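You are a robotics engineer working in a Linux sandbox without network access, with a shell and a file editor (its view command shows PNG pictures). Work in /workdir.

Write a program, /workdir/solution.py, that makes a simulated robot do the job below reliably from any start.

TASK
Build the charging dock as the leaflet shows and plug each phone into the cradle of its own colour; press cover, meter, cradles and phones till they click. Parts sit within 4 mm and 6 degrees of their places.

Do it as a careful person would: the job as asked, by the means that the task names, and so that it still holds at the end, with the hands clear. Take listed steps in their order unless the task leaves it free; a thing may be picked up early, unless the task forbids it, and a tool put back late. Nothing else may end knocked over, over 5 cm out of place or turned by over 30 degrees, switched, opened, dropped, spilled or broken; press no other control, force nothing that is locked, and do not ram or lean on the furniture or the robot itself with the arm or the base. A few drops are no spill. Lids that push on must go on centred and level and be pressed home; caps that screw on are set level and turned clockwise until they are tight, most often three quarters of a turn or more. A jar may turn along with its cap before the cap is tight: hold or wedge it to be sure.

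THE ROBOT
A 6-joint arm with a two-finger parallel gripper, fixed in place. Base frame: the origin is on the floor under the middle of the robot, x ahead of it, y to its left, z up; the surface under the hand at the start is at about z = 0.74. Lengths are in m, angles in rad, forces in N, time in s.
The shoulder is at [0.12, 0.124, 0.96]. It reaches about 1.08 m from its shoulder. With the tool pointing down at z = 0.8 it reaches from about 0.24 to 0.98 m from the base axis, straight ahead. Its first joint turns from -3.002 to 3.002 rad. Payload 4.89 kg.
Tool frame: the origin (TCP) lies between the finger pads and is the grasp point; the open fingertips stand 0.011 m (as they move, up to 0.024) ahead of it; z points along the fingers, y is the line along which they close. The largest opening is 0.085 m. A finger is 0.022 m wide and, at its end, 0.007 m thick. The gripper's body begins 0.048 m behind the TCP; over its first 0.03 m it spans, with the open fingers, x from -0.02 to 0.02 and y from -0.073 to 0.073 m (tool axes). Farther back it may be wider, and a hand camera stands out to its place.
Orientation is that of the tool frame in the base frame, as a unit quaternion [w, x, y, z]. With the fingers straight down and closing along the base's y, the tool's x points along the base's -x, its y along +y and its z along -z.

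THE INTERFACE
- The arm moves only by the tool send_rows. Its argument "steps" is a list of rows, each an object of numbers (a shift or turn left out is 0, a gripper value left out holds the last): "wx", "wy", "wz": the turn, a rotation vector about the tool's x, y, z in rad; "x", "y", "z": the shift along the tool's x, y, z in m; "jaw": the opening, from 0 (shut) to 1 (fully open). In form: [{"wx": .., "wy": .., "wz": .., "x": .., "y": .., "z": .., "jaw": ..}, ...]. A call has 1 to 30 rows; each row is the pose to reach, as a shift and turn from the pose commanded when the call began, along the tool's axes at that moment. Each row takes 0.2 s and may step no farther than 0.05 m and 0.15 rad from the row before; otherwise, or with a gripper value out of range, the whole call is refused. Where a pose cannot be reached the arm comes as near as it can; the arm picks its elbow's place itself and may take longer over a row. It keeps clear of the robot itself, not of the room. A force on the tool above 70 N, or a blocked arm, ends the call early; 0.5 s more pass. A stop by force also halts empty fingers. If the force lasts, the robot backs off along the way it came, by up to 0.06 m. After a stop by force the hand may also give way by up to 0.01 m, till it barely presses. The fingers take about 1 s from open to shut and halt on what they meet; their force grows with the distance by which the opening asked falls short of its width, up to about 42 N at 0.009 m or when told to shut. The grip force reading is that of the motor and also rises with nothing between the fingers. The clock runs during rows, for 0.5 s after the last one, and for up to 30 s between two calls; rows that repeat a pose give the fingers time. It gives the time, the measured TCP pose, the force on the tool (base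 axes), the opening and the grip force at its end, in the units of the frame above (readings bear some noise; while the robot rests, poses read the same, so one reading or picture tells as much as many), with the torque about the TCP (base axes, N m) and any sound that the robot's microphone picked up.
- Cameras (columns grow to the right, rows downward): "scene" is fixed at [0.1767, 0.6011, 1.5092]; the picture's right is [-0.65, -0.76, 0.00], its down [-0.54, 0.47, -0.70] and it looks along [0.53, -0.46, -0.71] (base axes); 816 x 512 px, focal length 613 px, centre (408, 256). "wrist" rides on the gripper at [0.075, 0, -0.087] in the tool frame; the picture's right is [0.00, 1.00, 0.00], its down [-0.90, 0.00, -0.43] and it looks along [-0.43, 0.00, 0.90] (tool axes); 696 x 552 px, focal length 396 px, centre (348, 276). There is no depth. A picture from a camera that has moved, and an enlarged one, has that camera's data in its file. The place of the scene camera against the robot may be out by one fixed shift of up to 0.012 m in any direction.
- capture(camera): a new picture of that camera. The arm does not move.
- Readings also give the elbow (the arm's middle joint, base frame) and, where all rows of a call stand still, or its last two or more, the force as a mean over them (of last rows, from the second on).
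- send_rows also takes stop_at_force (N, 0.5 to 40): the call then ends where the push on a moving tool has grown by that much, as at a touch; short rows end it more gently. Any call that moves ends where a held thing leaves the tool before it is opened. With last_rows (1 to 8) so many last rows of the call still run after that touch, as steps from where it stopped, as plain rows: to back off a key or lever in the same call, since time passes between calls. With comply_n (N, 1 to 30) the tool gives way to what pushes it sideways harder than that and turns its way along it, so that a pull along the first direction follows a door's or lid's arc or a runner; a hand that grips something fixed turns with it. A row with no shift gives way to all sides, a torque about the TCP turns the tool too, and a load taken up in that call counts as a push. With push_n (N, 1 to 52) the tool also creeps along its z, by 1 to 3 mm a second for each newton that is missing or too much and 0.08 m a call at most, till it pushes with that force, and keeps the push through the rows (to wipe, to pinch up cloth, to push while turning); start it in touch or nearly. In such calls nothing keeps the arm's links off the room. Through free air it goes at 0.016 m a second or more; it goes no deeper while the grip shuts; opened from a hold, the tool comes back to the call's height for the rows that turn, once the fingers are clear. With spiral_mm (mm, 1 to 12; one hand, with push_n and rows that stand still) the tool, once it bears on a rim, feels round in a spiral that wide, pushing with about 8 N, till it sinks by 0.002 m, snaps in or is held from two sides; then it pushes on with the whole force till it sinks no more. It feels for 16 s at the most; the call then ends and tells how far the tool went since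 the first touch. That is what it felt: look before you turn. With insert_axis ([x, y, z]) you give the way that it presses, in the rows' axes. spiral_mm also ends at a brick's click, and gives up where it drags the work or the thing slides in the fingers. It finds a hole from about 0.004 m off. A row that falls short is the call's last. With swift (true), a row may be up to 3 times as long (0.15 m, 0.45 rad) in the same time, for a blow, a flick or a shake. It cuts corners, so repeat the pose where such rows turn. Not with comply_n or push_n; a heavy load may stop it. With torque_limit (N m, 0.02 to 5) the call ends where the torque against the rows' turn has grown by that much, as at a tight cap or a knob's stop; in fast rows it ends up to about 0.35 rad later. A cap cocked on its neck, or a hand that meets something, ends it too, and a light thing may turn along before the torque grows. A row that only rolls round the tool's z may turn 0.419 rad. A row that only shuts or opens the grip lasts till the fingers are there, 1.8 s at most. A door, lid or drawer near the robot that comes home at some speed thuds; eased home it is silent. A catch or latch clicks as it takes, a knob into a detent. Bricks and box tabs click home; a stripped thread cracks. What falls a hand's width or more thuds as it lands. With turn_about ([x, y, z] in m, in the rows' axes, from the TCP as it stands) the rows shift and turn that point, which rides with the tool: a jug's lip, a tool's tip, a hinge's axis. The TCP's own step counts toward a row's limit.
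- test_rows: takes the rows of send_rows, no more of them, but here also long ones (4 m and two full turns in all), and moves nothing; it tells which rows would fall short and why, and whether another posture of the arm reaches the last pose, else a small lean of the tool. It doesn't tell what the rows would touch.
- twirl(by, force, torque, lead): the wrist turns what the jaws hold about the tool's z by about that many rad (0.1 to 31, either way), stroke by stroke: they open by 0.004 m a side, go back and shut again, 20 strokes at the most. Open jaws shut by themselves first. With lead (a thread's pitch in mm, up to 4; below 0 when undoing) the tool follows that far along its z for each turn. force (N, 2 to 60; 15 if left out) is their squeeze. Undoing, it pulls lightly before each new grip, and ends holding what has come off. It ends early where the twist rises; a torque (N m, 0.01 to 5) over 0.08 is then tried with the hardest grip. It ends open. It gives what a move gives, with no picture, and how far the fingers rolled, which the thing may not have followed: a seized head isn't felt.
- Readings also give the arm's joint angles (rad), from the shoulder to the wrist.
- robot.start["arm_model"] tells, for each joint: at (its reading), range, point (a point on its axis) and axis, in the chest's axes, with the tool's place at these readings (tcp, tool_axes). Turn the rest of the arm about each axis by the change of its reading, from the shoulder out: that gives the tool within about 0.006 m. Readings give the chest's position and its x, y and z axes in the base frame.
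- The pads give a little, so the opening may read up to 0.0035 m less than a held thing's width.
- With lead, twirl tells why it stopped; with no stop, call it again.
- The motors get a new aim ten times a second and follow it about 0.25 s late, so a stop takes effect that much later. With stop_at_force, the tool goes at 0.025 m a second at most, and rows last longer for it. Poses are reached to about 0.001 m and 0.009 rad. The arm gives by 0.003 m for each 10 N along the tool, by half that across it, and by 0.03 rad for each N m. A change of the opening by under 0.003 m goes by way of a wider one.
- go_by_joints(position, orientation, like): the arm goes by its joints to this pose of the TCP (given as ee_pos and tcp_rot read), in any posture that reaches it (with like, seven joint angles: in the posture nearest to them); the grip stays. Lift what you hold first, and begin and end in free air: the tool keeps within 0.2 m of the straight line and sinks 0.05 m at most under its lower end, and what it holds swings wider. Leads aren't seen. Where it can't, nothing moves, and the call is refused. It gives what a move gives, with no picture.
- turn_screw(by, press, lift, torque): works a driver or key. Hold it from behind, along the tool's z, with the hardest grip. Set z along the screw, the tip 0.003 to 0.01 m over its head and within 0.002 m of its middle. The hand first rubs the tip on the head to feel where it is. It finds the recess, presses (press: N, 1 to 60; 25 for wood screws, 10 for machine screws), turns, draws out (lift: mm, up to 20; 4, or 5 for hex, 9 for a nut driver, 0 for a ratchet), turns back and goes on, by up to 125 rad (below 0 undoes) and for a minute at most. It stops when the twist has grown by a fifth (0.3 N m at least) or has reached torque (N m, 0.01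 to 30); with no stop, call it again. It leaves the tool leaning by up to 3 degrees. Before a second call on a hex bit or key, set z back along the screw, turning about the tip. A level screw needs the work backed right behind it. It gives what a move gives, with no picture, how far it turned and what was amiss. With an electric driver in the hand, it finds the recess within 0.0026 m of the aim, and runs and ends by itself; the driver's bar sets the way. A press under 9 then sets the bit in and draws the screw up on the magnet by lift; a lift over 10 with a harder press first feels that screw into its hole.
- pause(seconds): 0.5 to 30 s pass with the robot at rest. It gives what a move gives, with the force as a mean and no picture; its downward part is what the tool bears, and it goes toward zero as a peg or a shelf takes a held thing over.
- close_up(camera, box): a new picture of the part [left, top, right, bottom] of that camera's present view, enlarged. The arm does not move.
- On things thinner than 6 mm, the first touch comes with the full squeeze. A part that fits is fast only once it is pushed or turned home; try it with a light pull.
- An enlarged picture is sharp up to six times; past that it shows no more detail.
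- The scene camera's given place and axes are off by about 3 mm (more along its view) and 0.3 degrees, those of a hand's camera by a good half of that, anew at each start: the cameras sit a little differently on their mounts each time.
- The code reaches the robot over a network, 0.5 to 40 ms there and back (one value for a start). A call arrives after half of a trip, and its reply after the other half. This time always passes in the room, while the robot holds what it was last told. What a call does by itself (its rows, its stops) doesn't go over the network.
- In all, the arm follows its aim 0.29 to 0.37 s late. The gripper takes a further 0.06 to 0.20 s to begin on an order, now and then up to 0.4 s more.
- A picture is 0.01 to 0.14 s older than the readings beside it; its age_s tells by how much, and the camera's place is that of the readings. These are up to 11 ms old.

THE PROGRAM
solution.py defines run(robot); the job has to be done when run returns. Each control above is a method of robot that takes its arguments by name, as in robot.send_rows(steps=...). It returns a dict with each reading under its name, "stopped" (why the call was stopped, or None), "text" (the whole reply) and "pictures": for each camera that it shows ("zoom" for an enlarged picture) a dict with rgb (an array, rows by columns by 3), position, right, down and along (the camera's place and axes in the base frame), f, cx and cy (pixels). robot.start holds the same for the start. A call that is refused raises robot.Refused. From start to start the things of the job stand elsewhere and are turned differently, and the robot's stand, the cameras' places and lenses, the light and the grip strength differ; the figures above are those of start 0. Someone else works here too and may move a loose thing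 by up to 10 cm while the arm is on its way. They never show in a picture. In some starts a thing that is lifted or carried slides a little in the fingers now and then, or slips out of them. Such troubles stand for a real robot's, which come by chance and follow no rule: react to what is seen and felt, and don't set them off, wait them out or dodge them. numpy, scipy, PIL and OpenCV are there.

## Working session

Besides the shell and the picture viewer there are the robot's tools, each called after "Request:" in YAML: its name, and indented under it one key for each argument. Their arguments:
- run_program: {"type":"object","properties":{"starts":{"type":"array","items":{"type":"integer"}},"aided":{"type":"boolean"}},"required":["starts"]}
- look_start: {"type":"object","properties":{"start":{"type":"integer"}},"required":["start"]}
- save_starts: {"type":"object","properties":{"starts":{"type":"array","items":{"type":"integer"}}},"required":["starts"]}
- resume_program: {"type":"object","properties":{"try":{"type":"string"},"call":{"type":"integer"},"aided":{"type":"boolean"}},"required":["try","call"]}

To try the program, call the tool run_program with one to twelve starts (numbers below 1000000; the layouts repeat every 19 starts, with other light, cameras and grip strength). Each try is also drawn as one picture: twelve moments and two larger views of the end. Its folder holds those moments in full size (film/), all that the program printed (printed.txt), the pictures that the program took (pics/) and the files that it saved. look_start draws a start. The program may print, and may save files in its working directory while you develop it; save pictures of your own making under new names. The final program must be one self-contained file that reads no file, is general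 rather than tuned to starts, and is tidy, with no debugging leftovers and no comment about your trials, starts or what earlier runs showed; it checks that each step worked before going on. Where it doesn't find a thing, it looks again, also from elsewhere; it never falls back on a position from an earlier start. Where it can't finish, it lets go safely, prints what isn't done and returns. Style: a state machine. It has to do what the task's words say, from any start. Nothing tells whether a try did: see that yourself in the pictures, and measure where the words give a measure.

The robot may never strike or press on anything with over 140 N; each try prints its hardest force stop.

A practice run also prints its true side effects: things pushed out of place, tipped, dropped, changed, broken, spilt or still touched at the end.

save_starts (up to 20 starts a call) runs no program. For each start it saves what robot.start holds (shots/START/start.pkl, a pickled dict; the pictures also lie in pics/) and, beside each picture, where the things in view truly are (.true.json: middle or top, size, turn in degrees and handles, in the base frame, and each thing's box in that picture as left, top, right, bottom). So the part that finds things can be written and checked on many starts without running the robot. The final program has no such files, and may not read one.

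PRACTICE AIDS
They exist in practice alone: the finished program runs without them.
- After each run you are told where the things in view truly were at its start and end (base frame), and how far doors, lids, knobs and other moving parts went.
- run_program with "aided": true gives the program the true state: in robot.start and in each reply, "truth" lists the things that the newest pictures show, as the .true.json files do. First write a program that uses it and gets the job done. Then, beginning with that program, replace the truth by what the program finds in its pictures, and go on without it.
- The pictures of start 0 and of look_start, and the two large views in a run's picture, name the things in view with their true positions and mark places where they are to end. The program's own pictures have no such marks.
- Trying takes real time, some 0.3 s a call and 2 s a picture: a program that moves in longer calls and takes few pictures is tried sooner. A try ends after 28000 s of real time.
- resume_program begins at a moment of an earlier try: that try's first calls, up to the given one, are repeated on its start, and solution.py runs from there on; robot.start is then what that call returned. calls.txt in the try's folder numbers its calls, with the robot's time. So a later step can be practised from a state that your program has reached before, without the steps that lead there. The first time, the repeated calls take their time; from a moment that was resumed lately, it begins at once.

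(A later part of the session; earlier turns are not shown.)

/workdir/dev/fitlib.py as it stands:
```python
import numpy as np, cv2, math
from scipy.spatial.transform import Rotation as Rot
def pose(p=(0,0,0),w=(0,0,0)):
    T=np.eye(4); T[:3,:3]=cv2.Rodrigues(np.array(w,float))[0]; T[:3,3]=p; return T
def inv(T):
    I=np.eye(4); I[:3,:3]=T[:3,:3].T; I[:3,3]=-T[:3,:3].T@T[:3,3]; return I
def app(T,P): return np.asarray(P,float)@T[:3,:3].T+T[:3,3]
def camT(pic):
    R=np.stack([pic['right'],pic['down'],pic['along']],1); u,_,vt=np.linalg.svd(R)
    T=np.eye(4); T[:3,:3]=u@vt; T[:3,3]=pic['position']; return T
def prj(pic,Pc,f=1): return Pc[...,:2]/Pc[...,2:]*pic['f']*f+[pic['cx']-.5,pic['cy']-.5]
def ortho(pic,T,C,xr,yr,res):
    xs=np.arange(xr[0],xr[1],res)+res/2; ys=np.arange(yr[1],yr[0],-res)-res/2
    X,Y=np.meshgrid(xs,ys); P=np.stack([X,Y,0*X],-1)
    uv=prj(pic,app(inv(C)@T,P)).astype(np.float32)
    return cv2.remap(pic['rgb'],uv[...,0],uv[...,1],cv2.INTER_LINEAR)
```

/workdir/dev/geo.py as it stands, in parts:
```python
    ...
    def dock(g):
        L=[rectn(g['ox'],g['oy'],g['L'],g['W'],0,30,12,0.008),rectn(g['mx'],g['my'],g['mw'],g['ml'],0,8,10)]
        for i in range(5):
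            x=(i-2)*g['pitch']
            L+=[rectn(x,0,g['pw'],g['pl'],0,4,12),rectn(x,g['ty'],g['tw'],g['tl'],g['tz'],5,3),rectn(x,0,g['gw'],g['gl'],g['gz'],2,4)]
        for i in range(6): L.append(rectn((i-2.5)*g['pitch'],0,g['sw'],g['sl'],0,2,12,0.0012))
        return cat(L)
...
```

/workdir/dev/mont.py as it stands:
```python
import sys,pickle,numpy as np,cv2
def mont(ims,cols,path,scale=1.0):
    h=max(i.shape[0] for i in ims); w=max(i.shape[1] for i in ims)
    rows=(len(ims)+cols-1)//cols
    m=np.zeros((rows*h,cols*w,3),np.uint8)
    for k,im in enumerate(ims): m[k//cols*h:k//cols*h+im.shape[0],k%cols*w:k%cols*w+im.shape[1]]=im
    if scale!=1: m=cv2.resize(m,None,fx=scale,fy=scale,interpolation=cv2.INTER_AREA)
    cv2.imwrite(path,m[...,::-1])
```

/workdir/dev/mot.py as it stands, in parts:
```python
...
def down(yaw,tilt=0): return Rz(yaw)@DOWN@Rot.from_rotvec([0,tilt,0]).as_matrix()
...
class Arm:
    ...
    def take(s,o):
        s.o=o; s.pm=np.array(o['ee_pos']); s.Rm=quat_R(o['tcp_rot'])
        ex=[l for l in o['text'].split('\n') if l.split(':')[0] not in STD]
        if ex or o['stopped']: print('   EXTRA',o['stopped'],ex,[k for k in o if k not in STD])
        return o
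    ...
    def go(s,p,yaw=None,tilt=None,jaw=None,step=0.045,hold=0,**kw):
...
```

Request:
run_program:
  starts: [17]

```text
start 17: the program ran to its end; ended at 73 s after 60 calls; force stops 0; side effects: none; picture: runs/006_start17/film.png
truly, at the start (base frame, m): dock base middle [0.445, 0.062, 0.752], turned 178.0 degrees; power module middle [0.642, 0.013, 0.756], turned 1.0 degrees; divider middle [0.514, -0.109, 0.787], turned -12.0 degrees; divider middle [0.548, -0.117, 0.787], turned -12.0 degrees; divider middle [0.58, -0.124, 0.787], turned -12.0 degrees; divider middle [0.611, -0.13, 0.787], turned -12.0 degrees; divider middle [0.639, -0.137, 0.787], turned -12.0 degrees; divider middle [0.671, -0.144, 0.787], turned -12.0 degrees; module cover middle [0.725, 0.045, 0.756], turned -84.0 degrees; current meter middle [0.736, -0.045, 0.75], turned -151.0 degrees; red cradle middle [0.519, 0.378, 0.756], turned -2.0 degrees; red mended phone middle [0.632, 0.496, 0.822], turned 179.0 degrees; yellow cradle middle [0.746, 0.367, 0.756], turned -154.0 degrees; yellow mended phone middle [0.712, 0.494, 0.822], turned 179.0 degrees; green cradle middle [0.663, 0.186, 0.756], turned -103.0 degrees; green mended phone middle [0.552, 0.498, 0.822], turned 179.0 degrees
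truly, at the end (base frame, m): dock base middle [0.445, 0.062, 0.752], turned 178.0 degrees; power module middle [0.642, 0.013, 0.756], turned 1.0 degrees; divider middle [0.514, -0.109, 0.787], turned -12.0 degrees; divider middle [0.548, -0.117, 0.787], turned -12.0 degrees; divider middle [0.58, -0.124, 0.787], turned -12.0 degrees; divider middle [0.611, -0.13, 0.787], turned -12.0 degrees; divider middle [0.639, -0.137, 0.787], turned -12.0 degrees; divider middle [0.671, -0.144, 0.787], turned -12.0 degrees; module cover middle [0.725, 0.045, 0.756], turned -84.0 degrees; current meter middle [0.736, -0.045, 0.75], turned -151.0 degrees; red cradle middle [0.519, 0.378, 0.756], turned -2.0 degrees; red mended phone middle [0.632, 0.496, 0.822], turned 179.0 degrees; yellow cradle middle [0.746, 0.367, 0.756], turned -154.0 degrees; yellow mended phone middle [0.712, 0.494, 0.822], turned 179.0 degrees; green cradle middle [0.663, 0.186, 0.756], turned -103.0 degrees; green mended phone middle [0.552, 0.498, 0.822], turned 179.0 degrees
arrive [-0.1 -0.4 -0.7] [-5.  3.  1.]
 wait [-0.1 -0.5 -0.6] [-5.  3.  1.]
 corr [-0.1 -0.4  0.4] [ 5. -3. -1.]
 corr [-0.3  0.8 -0.4] [-2.  2.  1.]
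 corr [-0.1 -0.3  0.4] [-2.  2.  1.]
 corr [ 0.8 -0.2  0.4] [-2.  2.  1.]
 down [ 0.8  0.1 -1.7] [-2.  2.  1.] [-0.6, -0.2, -0.4] None
 down [ 1.   0.2 -3.7] [-2.  2.  1.] [-0.1, -0.8, 1.2] None
 down [ 0.8 -0.1 -5.7] [-2.  2.  1.] [0.0, 0.0, 0.3] None
 down [ 1.1  0.1 -7.6] [-2.  2.  1.] [-1.1, 0.0, 0.0] None
 down [ 1.  -0.1 -9.8] [-2.  2.  1.] [0.6, 0.8, -1.1] None
 down [  0.9   0.  -11.8] [-2.  2.  1.] [0.5, 0.5, -0.4] None
arrive [0.1 0.3 0.4] [ 3. -2. -1.]
 wait [0.2 0.1 0.2] [ 5. -3. -1.]
 corr [0.2 0.1 0.2] [ 5. -3. -1.]
 corr [0.3 0.2 0.3] [-5.  3. -1.]
 corr [-1.  -0.7  0.3] [ 2. -1. -1.]
 corr [-0.1  0.6 -0.7] [ 2. -1. -1.]
 down [ 0.   0.4 -2.9] [ 2. -1. -1.] [0.5, 0.1, 0.6] None
 down [ 0.1  0.3 -4.8] [ 2. -1. -1.] [0.3, -0.3, -0.3] None
 down [-0.1 -0.4 -6.7] [ 2. -1. -1.] [-0.8, 0.0, -0.2] None
 down [-0.1 -0.3 -8.6] [ 2. -1. -1.] [0.2, -0.1, 0.1] None
 down [  0.1  -0.2 -10.8] [ 2. -1. -1.] [0.2, -1.4, -0.5] None
 down [  0.1  -0.2 -12.6] [ 2. -1. -1.] [-0.1, 0.1, -0.1] None
arrive [ 0.8 -0.4  1. ] [ 3.  2. -2.]
 wait [ 0.6 -0.4  1.1] [ 2.  1. -2.]
 corr [0.3 0.7 0.1] [-4.  2.  5.]
 corr [-0.5 -0.9  0.1] [-4.  2. -2.]
 corr [-0.7  0.2 -1. ] [ 6. -5. -3.]
 corr [0.6 0.2 0.4] [-6.  1.  5.]
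 down [ 0.6  0.1 -1.6] [-6.  1.  5.] [0.0, -0.8, -0.1] None
 down [ 0.9  0.2 -3.5] [-6.  1.  5.] [0.2, -0.5, -0.9] None
 down [ 0.7  0.3 -5.7] [-6.  1.  5.] [0.0, 0.7, 0.6] None
 down [ 0.7  0.2 -7.7] [-6.  1.  5.] [-1.0, -0.1, 0.1] None
 down [ 0.7  0.  -9.8] [-6.  1.  5.] [-0.5, -0.4, -0.2] None
 down [  0.6   0.2 -11.8] [-6.  1.  5.] [0.5, -0.4, -0.1] None
```

```bash
cd /workdir; d=$(ls -d runs/* | tail -1); cp $d/views.pkl dev/grip.pkl; head -14 $d/printed.txt; cd dev; cat > gr.py <<'EOF'
from fitlib import *
from mont import *
v=pickle.load(open('grip.pkl','rb')); ims=[]
for k,(w,pic,p,R,wr,gw) in enumerate(v):
    T=np.eye(4);T[:3,:3]=R;T[:3,3]=p
    F=np.eye(4)
    F[:3,:3]=np.array([[0,1,0],[0,0,-1],[-1,0,0]]).T if k not in (3,4) else np.array([[1,0,0],[0,0,-1],[0,1,0]]).T
    im=ortho(pic,T@F,camT(pic),(-.12,.12),(-.04,.22),0.0004)
    for x in range(0,600,50): cv2.line(im,(x,0),(x,650),(255,0,0) if x==300 else (0,200,200),1)
    for y in range(0,650,50): cv2.line(im,(0,y),(600,y),(255,0,0) if y==550 else (0,200,200),1)
    ims.append(im); print(w,gw,(camT(pic)[:3,3]-p)@R)
mont(ims,3,'../pics/a.png')
EOF
python gr.py
```

```text
arrive [-0.1 -0.4 -0.7] [-5.  3.  1.]
 wait [-0.1 -0.5 -0.6] [-5.  3.  1.]
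 corr [-0.1 -0.4  0.4] [ 5. -3. -1.]
 corr [-0.3  0.8 -0.4] [-2.  2.  1.]
 corr [-0.1 -0.3  0.4] [-2.  2.  1.]
 corr [ 0.8 -0.2  0.4] [-2.  2.  1.]
 down [ 0.8  0.1 -1.7] [-2.  2.  1.] [-0.6, -0.2, -0.4] None
 down [ 1.   0.2 -3.7] [-2.  2.  1.] [-0.1, -0.8, 1.2] None
 down [ 0.8 -0.1 -5.7] [-2.  2.  1.] [0.0, 0.0, 0.3] None
 down [ 1.1  0.1 -7.6] [-2.  2.  1.] [-1.1, 0.0, 0.0] None
 down [ 1.  -0.1 -9.8] [-2.  2.  1.] [0.6, 0.8, -1.1] None
 down [  0.9   0.  -11.8] [-2.  2.  1.] [0.5, 0.5, -0.4] None
arrive [0.1 0.3 0.4] [ 3. -2. -1.]
 wait [0.2 0.1 0.2] [ 5. -3. -1.]
85 0.0853 [ 9.82951706e-01 -9.18959155e-04  7.68186819e-02]
35 0.0356 [ 9.82951706e-01 -9.18959155e-04  7.68186819e-02]
12 0.0124 [ 9.82951706e-01 -9.18959155e-04  7.68186819e-02]
35 0.0356 [-0.0010012   0.91732809 -0.36212525]
85 0.0853 [-0.00100122  0.91732829 -0.36202525]
35 0.0356 [-0.97259272  0.14464699  0.07237089]
```

View /workdir/pics/a.png

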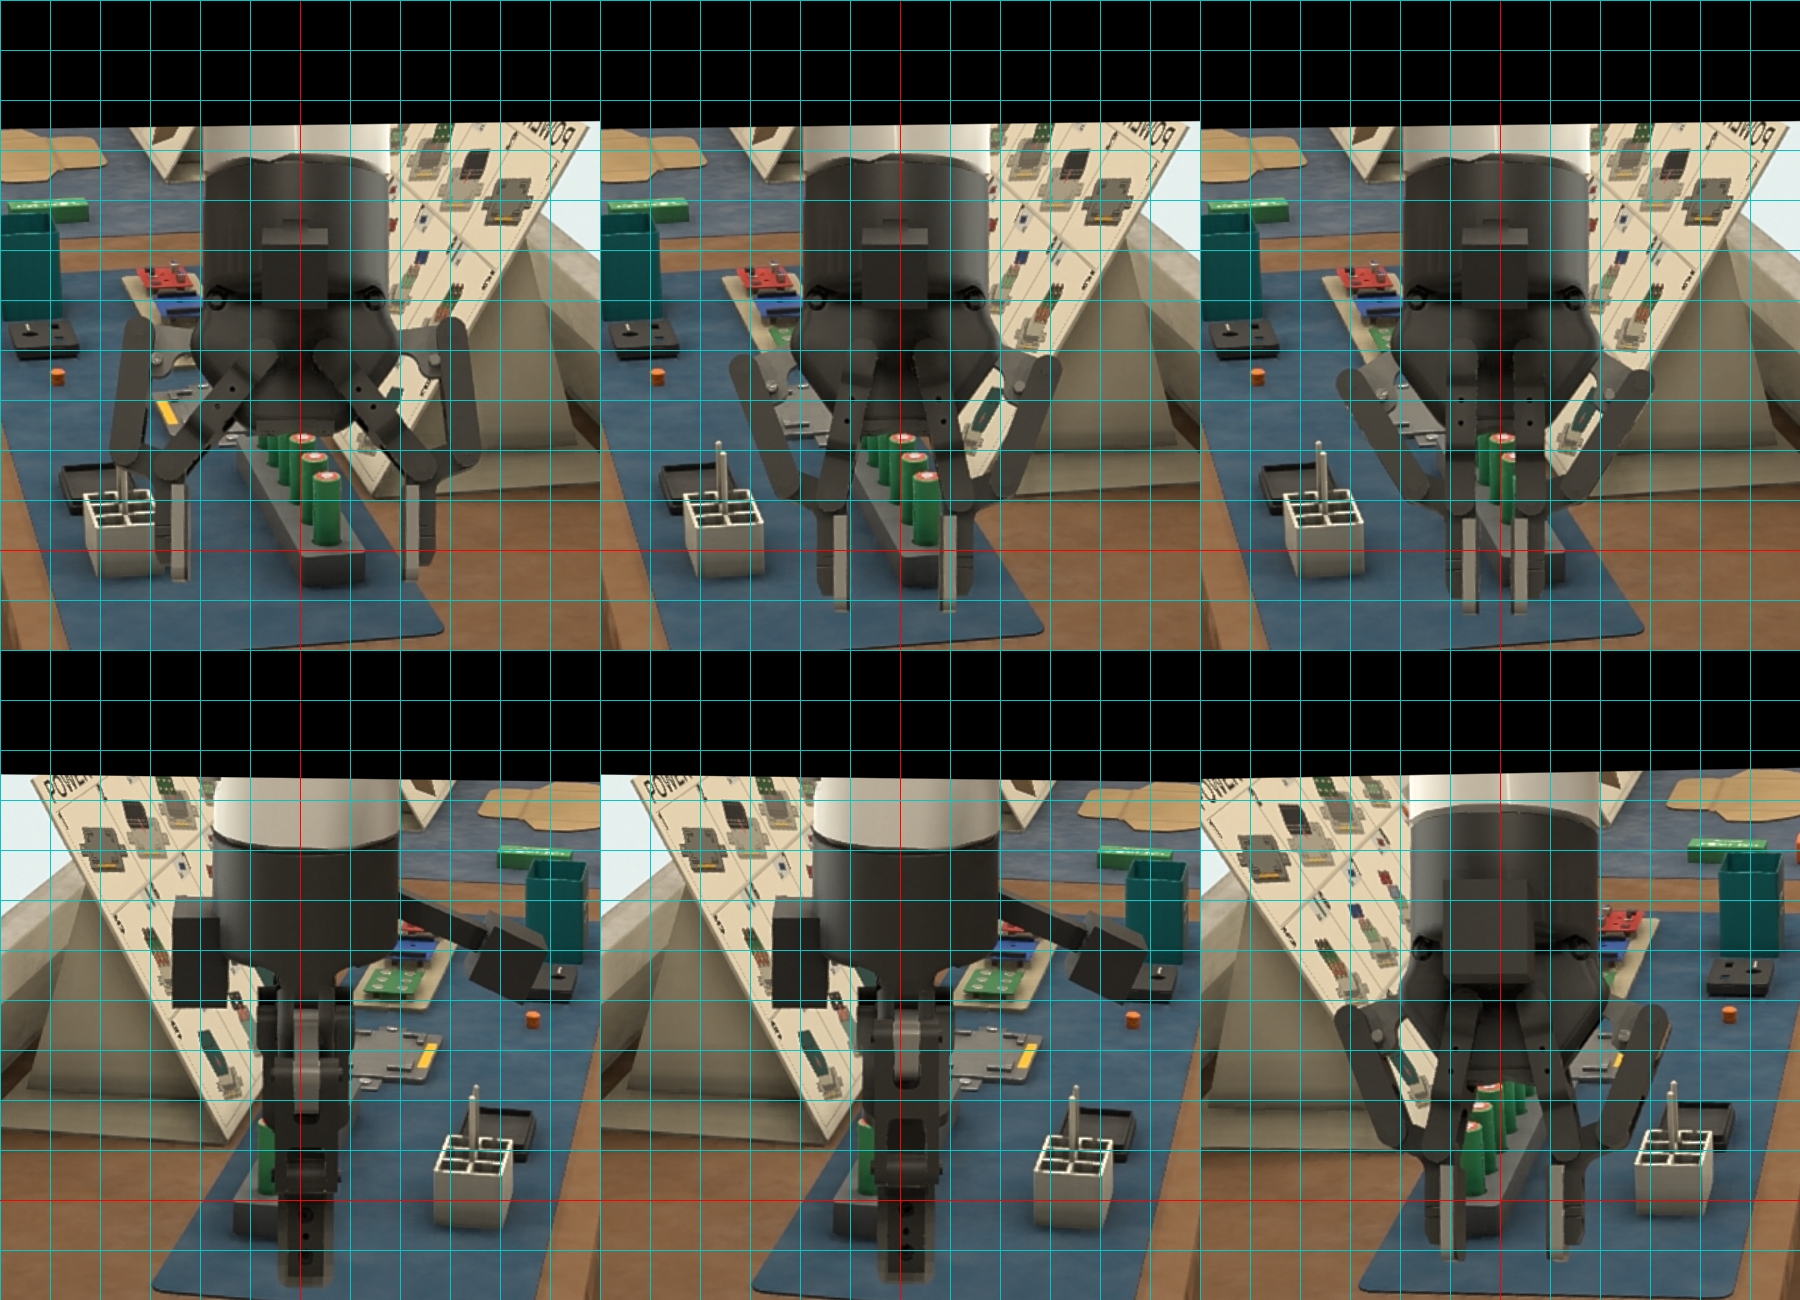

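```bash
cd /workdir
cat dev/mot.py > solution.py; cat >> solution.py <<'EOF'
def run(robot):
    a=Arm(robot)
    tgt=np.array([0.6,0.2,0.86]); a.go(tgt+[0,0,0.05],0,0); a.go(tgt,0,0); R=down(0)
    for key,st,i in [('x',0.0003,0),('y',0.0003,1),('wz',0.0015,5),('wy',0.0015,4)]:
        out=[];c=0
        for sg in [1]*6+[-1]*10+[0]*2+[1]*4:
            a.take(robot.send_rows(steps=[{key:sg*st}])); c+=sg*st
            e=np.r_[R.T@(a.pm-tgt),Rot.from_matrix(R.T@a.Rm).as_rotvec()]*1000
            out.append([c*1000,*e,*(np.array(a.o['joint angles'])[[0,1,3,4,6]]*1000)])
        out=np.array(out); out[:,7:]-=out[0,7:]
        print(key)
        for j in ([0,1,2,3,8,9,10] if i==0 else [0,1,2,7] if i==1 else [0,6,11] if i==5 else [0,1,3,5,8,9,10]): print(' '.join('%4.1f'%v for v in out[:,j]))
EOF
```

```text
(no output)
```

Request:
run_program:
  starts: [17]

```text
start 17: the program ran to its end; ended at 78 s after 90 calls; force stops 0; side effects: none; picture: runs/007_start17/film.png
truly, at the start (base frame, m): dock base middle [0.445, 0.062, 0.752], turned 178.0 degrees; power module middle [0.642, 0.013, 0.756], turned 1.0 degrees; divider middle [0.514, -0.109, 0.787], turned -12.0 degrees; divider middle [0.548, -0.117, 0.787], turned -12.0 degrees; divider middle [0.58, -0.124, 0.787], turned -12.0 degrees; divider middle [0.611, -0.13, 0.787], turned -12.0 degrees; divider middle [0.639, -0.137, 0.787], turned -12.0 degrees; divider middle [0.671, -0.144, 0.787], turned -12.0 degrees; module cover middle [0.725, 0.045, 0.756], turned -84.0 degrees; current meter middle [0.736, -0.045, 0.75], turned -151.0 degrees; red cradle middle [0.519, 0.378, 0.756], turned -2.0 degrees; red mended phone middle [0.632, 0.496, 0.822], turned 179.0 degrees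; yellow cradle middle [0.746, 0.367, 0.756], turned -154.0 degrees; yellow mended phone middle [0.712, 0.494, 0.822], turned 179.0 degrees; green cradle middle [0.663, 0.186, 0.756], turned -103.0 degrees; green mended phone middle [0.552, 0.498, 0.822], turned 179.0 degrees
truly, at the end (base frame, m): dock base middle [0.445, 0.062, 0.752], turned 178.0 degrees; power module middle [0.642, 0.013, 0.756], turned 1.0 degrees; divider middle [0.514, -0.109, 0.787], turned -12.0 degrees; divider middle [0.548, -0.117, 0.787], turned -12.0 degrees; divider middle [0.58, -0.124, 0.787], turned -12.0 degrees; divider middle [0.611, -0.13, 0.787], turned -12.0 degrees; module cover middle [0.725, 0.045, 0.756], turned -84.0 degrees; current meter middle [0.736, -0.045, 0.75], turned -151.0 degrees; red cradle middle [0.519, 0.378, 0.756], turned -2.0 degrees; red mended phone middle [0.632, 0.496, 0.822], turned 179.0 degrees; yellow cradle middle [0.746, 0.367, 0.756], turned -154.0 degrees; yellow mended phone middle [0.712, 0.494, 0.822], turned 179.0 degrees; green cradle middle [0.663, 0.186, 0.756], turned -103.0 degrees; green mended phone middle [0.552, 0.498, 0.822], turned 179.0 degrees; blue cradle middle [0.357, 0.395, 0.754], turned 136.0 degrees; blue mended phone middle [0.672, 0.495, 0.822], turned 179.0 degrees
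x
 0.3  0.6  0.9  1.2  1.5  1.8  1.5  1.2  0.9  0.6  0.3  0.0 -0.3 -0.6 -0.9 -1.2 -1.2 -1.2 -0.9 -0.6 -0.3  0.0
-0.2 -0.3  0.7  0.7  0.7  1.8  1.6  1.6  0.6  0.6  0.6  0.6 -0.4 -0.4 -0.4 -1.3 -1.3 -1.3 -1.4 -1.3 -0.3 -0.2
-0.1 -0.1 -0.2 -0.2 -0.2 -0.5 -0.5 -0.5 -0.1 -0.1 -0.1 -0.1  0.2  0.2  0.2  0.0  0.0  0.0  0.0  0.0 -0.1 -0.1
-0.2 -0.2 -0.3 -0.3 -0.3 -0.3 -0.2 -0.2 -0.1 -0.1 -0.1 -0.1 -0.2 -0.2 -0.2 -0.3 -0.3 -0.3 -0.3 -0.3 -0.2 -0.2
 0.0  0.0 -2.0 -2.0 -2.0 -6.0 -4.0 -4.0 -2.0 -2.0 -2.0 -2.0  0.0  0.0  0.0  1.0  1.0  1.0  1.0  1.0  0.0  0.0
 0.0  0.0  4.0  4.0  4.0  7.0  6.0  6.0  4.0  4.0  4.0  4.0  0.0  0.0  0.0 -3.0 -3.0 -3.0 -3.0 -3.0  0.0  0.0
 0.0  0.0  0.0  0.0  0.0  2.0  2.0  2.0  0.0  0.0  0.0  0.0  0.0  0.0  0.0 -2.0 -2.0 -2.0 -2.0 -2.0  0.0  0.0
y
 0.3  0.6  0.9  1.2  1.5  1.8  1.5  1.2  0.9  0.6  0.3  0.0 -0.3 -0.6 -0.9 -1.2 -1.2 -1.2 -0.9 -0.6 -0.3  0.0
-0.2 -0.2 -0.2 -0.2 -0.2  0.1  0.0 -0.3 -0.3 -0.3 -0.3 -0.3 -0.3 -0.5 -0.5 -0.5 -0.5 -0.5 -0.5 -0.5 -0.5 -0.3
-0.1 -0.1  1.0  0.7  0.7  1.7  1.6  0.6  0.6  0.6 -0.3 -0.2 -0.2 -1.3 -1.2 -1.2 -1.2 -1.2 -1.2 -1.2 -1.2 -0.1
 0.0  0.0  2.0  0.0  2.0  4.0  4.0  0.0  2.0  2.0 -1.0 -1.0 -1.0 -3.0 -3.0 -3.0 -3.0 -3.0 -3.0 -3.0 -3.0  0.0
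wz
 1.5  3.0  4.5  6.0  7.5  9.0  7.5  6.0  4.5  3.0  1.5  0.0 -1.5 -3.0 -4.5 -6.0 -6.0 -6.0 -4.5 -3.0 -1.5 -0.0
 0.0  0.0  0.0  8.0  8.0  8.0  8.0  8.0  8.0  8.0  0.0  0.0  0.0  0.0  0.0 -8.0 -8.0 -8.0 -8.0  0.0  0.0  0.0
 0.0  0.0  0.0 10.0  8.0  8.0  8.0  8.0  8.0  8.0  0.0  0.0  0.0  0.0  0.0 -9.0 -9.0 -9.0 -9.0  0.0  0.0  0.0
wy
 1.5  3.0  4.5  6.0  7.5  9.0  7.5  6.0  4.5  3.0  1.5  0.0 -1.5 -3.0 -4.5 -6.0 -6.0 -6.0 -4.5 -3.0 -1.5 -0.0
-0.3 -0.3 -0.3 -0.4 -0.4 -0.4 -0.4 -0.4 -0.4 -0.3 -0.3 -0.3 -0.3 -0.3 -0.3 -0.3 -0.2 -0.2 -0.2 -0.1 -0.3 -0.3
-0.5 -0.5 -0.5 -0.6 -0.5 -0.6 -0.6 -0.6 -0.6 -0.6 -0.6 -0.6 -0.6 -0.6 -0.6 -0.6 -0.6 -0.6 -0.6 -0.6 -0.6 -0.6
 0.0  0.0  0.0  8.0  8.0  8.0  8.0  8.0  8.0  0.0  0.0  0.0  0.0  0.0  0.0 -8.0 -8.0 -8.0 -8.0  0.0  0.0  0.0
 0.0  0.0  0.0  1.0  1.0  1.0  1.0  1.0  1.0  0.0  0.0  0.0  0.0  0.0  0.0 -4.0 -4.0 -4.0 -4.0  0.0  0.0  0.0
 0.0  0.0  0.0 -7.0 -7.0 -7.0 -7.0 -7.0 -7.0  0.0  0.0  0.0  0.0  0.0  0.0  7.0  7.0  7.0  7.0  0.0  0.0  0.0
 0.0  0.0  0.0 -12.0 -12.0 -12.0 -12.0 -12.0 -12.0  0.0  0.0  0.0  0.0  0.0  0.0 14.0 14.0 14.0 14.0  0.0  0.0  0.0
```

```bash
cd /workdir; d=$(ls -d runs/* | tail -1); head -12 $d/printed.txt
```

```text
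x
 0.3  0.6  0.9  1.2  1.5  1.8  1.5  1.2  0.9  0.6  0.3  0.0 -0.3 -0.6 -0.9 -1.2 -1.2 -1.2 -0.9 -0.6 -0.3  0.0
-0.2 -0.3  0.7  0.7  0.7  1.8  1.6  1.6  0.6  0.6  0.6  0.6 -0.4 -0.4 -0.4 -1.3 -1.3 -1.3 -1.4 -1.3 -0.3 -0.2
-0.1 -0.1 -0.2 -0.2 -0.2 -0.5 -0.5 -0.5 -0.1 -0.1 -0.1 -0.1  0.2  0.2  0.2  0.0  0.0  0.0  0.0  0.0 -0.1 -0.1
-0.2 -0.2 -0.3 -0.3 -0.3 -0.3 -0.2 -0.2 -0.1 -0.1 -0.1 -0.1 -0.2 -0.2 -0.2 -0.3 -0.3 -0.3 -0.3 -0.3 -0.2 -0.2
 0.0  0.0 -2.0 -2.0 -2.0 -6.0 -4.0 -4.0 -2.0 -2.0 -2.0 -2.0  0.0  0.0  0.0  1.0  1.0  1.0  1.0  1.0  0.0  0.0
 0.0  0.0  4.0  4.0  4.0  7.0  6.0  6.0  4.0  4.0  4.0  4.0  0.0  0.0  0.0 -3.0 -3.0 -3.0 -3.0 -3.0  0.0  0.0
 0.0  0.0  0.0  0.0  0.0  2.0  2.0  2.0  0.0  0.0  0.0  0.0  0.0  0.0  0.0 -2.0 -2.0 -2.0 -2.0 -2.0  0.0  0.0
y
 0.3  0.6  0.9  1.2  1.5  1.8  1.5  1.2  0.9  0.6  0.3  0.0 -0.3 -0.6 -0.9 -1.2 -1.2 -1.2 -0.9 -0.6 -0.3  0.0
-0.2 -0.2 -0.2 -0.2 -0.2  0.1  0.0 -0.3 -0.3 -0.3 -0.3 -0.3 -0.3 -0.5 -0.5 -0.5 -0.5 -0.5 -0.5 -0.5 -0.5 -0.3
-0.1 -0.1  1.0  0.7  0.7  1.7  1.6  0.6  0.6  0.6 -0.3 -0.2 -0.2 -1.3 -1.2 -1.2 -1.2 -1.2 -1.2 -1.2 -1.2 -0.1
```

```bash
cd /workdir; cat dev/mot.py > solution.py; cat >> solution.py <<'EOF'
def run(robot):
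    a=Arm(robot)
    tgt=np.array([0.6,0.133,0.86]); a.go(tgt+[0,0,0.05],0.6,0); a.go(tgt,0.6,0); R=down(0.6)
    def e(): return np.r_[(a.pm-tgt),Rot.from_matrix(a.Rm@R.T).as_rotvec()]*1000
    def show(out,js):
        out=np.array(out)
        for j in js: print('xyzXYZ'[j],' '.join('%4.1f'%v for v in out[:,j]))
    for key,st,js in [('x',0.0004,[0,1]),('wy',0.003,[3,4,5])]:
        out=[e()]
        for sg in [1]*9+[-9]:
            a.take(robot.send_rows(steps=[{key:sg*st}])); out.append(e())
        print(key); show(out,js)
    out=[e()]
    for k in range(6):
        a.take(robot.send_rows(steps=[dict(z=-0.02,x=0.003,wz=0.05,wy=0.03*k/6),dict(z=0)])); out.append(e())
    print('excursions'); show(out,range(6))
    out=[e()]
    for k in range(8):
        a.take(robot.send_rows(steps=[dict(x=0.0003*s) for s in [1]],stop_at_force=5)); out.append(e())
    print('stop_at_force'); show(out,range(3))
    out=[e()]
    for k in range(8):
        a.take(robot.send_rows(steps=[dict(x=0.0003*s) for s in [1,1]],comply_n=3)); out.append(e())
    print('comply'); show(out,range(3)); print(a.o['text'])
EOF
```

```text
(no output)
```

Request:
run_program:
  starts: [17]

```text
start 17: the program ran to its end; ended at 42 s after 44 calls; force stops 0; side effects: none; picture: runs/008_start17/film.png
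truly, at the start (base frame, m): dock base middle [0.445, 0.062, 0.752], turned 178.0 degrees; power module middle [0.642, 0.013, 0.756], turned 1.0 degrees; divider middle [0.514, -0.109, 0.787], turned -12.0 degrees; divider middle [0.548, -0.117, 0.787], turned -12.0 degrees; divider middle [0.58, -0.124, 0.787], turned -12.0 degrees; divider middle [0.611, -0.13, 0.787], turned -12.0 degrees; divider middle [0.639, -0.137, 0.787], turned -12.0 degrees; divider middle [0.671, -0.144, 0.787], turned -12.0 degrees; module cover middle [0.725, 0.045, 0.756], turned -84.0 degrees; current meter middle [0.736, -0.045, 0.75], turned -151.0 degrees; red cradle middle [0.519, 0.378, 0.756], turned -2.0 degrees; red mended phone middle [0.632, 0.496, 0.822], turned 179.0 degrees; yellow cradle middle [0.746, 0.367, 0.756], turned -154.0 degrees; yellow mended phone middle [0.712, 0.494, 0.822], turned 179.0 degrees; green cradle middle [0.663, 0.186, 0.756], turned -103.0 degrees; green mended phone middle [0.552, 0.498, 0.822], turned 179.0 degrees
truly, at the end (base frame, m): dock base middle [0.445, 0.062, 0.752], turned 178.0 degrees; power module middle [0.642, 0.013, 0.756], turned 1.0 degrees; divider middle [0.514, -0.109, 0.787], turned -12.0 degrees; divider middle [0.548, -0.117, 0.787], turned -12.0 degrees; divider middle [0.58, -0.124, 0.787], turned -12.0 degrees; divider middle [0.611, -0.13, 0.787], turned -12.0 degrees; module cover middle [0.725, 0.045, 0.756], turned -84.0 degrees; current meter middle [0.736, -0.045, 0.75], turned -151.0 degrees; red cradle middle [0.519, 0.378, 0.756], turned -2.0 degrees; red mended phone middle [0.632, 0.496, 0.822], turned 179.0 degrees; yellow cradle middle [0.746, 0.367, 0.756], turned -154.0 degrees; yellow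 mended phone middle [0.712, 0.494, 0.822], turned 179.0 degrees; green cradle middle [0.663, 0.186, 0.756], turned -103.0 degrees; green mended phone middle [0.552, 0.498, 0.822], turned 179.0 degrees; blue cradle middle [0.357, 0.395, 0.754], turned 136.0 degrees; blue mended phone middle [0.672, 0.495, 0.822], turned 179.0 degrees
x
x  0.2  0.1 -0.8 -0.8 -0.8 -1.6 -1.5 -2.3 -2.4 -2.4  0.2
y -0.6 -0.7 -0.8 -0.8 -0.8 -2.1 -1.8 -1.9 -1.9 -1.9 -0.6
wy
X  1.3  1.3  1.3 -10.6 -9.3 -9.3 -9.7 -9.7 -9.7 -9.7  1.3
Y  2.5  2.5  2.5  7.2  9.7  9.7 17.9 17.9 17.9 17.9  2.5
Z -1.4 -1.4 -1.4 -0.8 -0.8 -0.8 -0.8 -0.8 -0.8 -0.8 -1.4
excursions
x  0.2  0.4 -0.5 -0.2  0.5  0.0  0.1
y -0.6  0.2 -0.2  0.0  0.0  0.4 -0.1
z  0.5  0.6  0.2  0.2  0.6  0.8 -0.2
X  1.3  1.3  2.5  3.2 -5.0 -3.8  0.6
Y  2.5  2.5 -1.3  3.1  2.6 -1.2 -1.9
Z -1.4  1.1  1.1 -3.3 -3.3  1.1  1.1
stop_at_force
x  0.1  0.1  0.1  0.1 -0.7 -0.8 -0.8 -1.6 -1.6
y -0.1 -0.2 -0.2 -0.2 -0.3 -1.3 -1.3 -1.4 -1.4
z -0.2  0.0  0.0  0.0  0.0  0.1  0.1  0.3  0.2
comply
x -1.6 -1.6 -2.5 -2.5 -2.5 -2.5 -3.6 -3.6 -3.6
y -1.4 -1.4 -2.7 -2.6 -2.6 -2.6 -2.7 -2.7 -2.7
z  0.2  0.2  0.4  0.3  0.3  0.3  0.3  0.2  0.2
time: 41.5
ee_pos: [0.5964, 0.1303, 0.8602]
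tcp_rot: [0.001, -0.296, 0.955, -0.001]
wrist_force: [-0.2, -0.5, -0.4]
torque: [0.0, 0.01, 0.0]
grip_width: 0.0853
gripper_force: 0.0
joint angles: [-0.007, 0.337, 0.0, 1.955, 2.295, 1.571, -0.609]
elbow: [0.1999, 0.0035, 1.3611]
joints allow a turn about the tool's z of: [3.665, -2.443]
chest position: [-0.0, 0.0001, 0.9599]
chest axes: [[1.0, 0.0, 0.0], [0.0, 1.0, 0.0], [0.0, 0.0, 1.0]]
```

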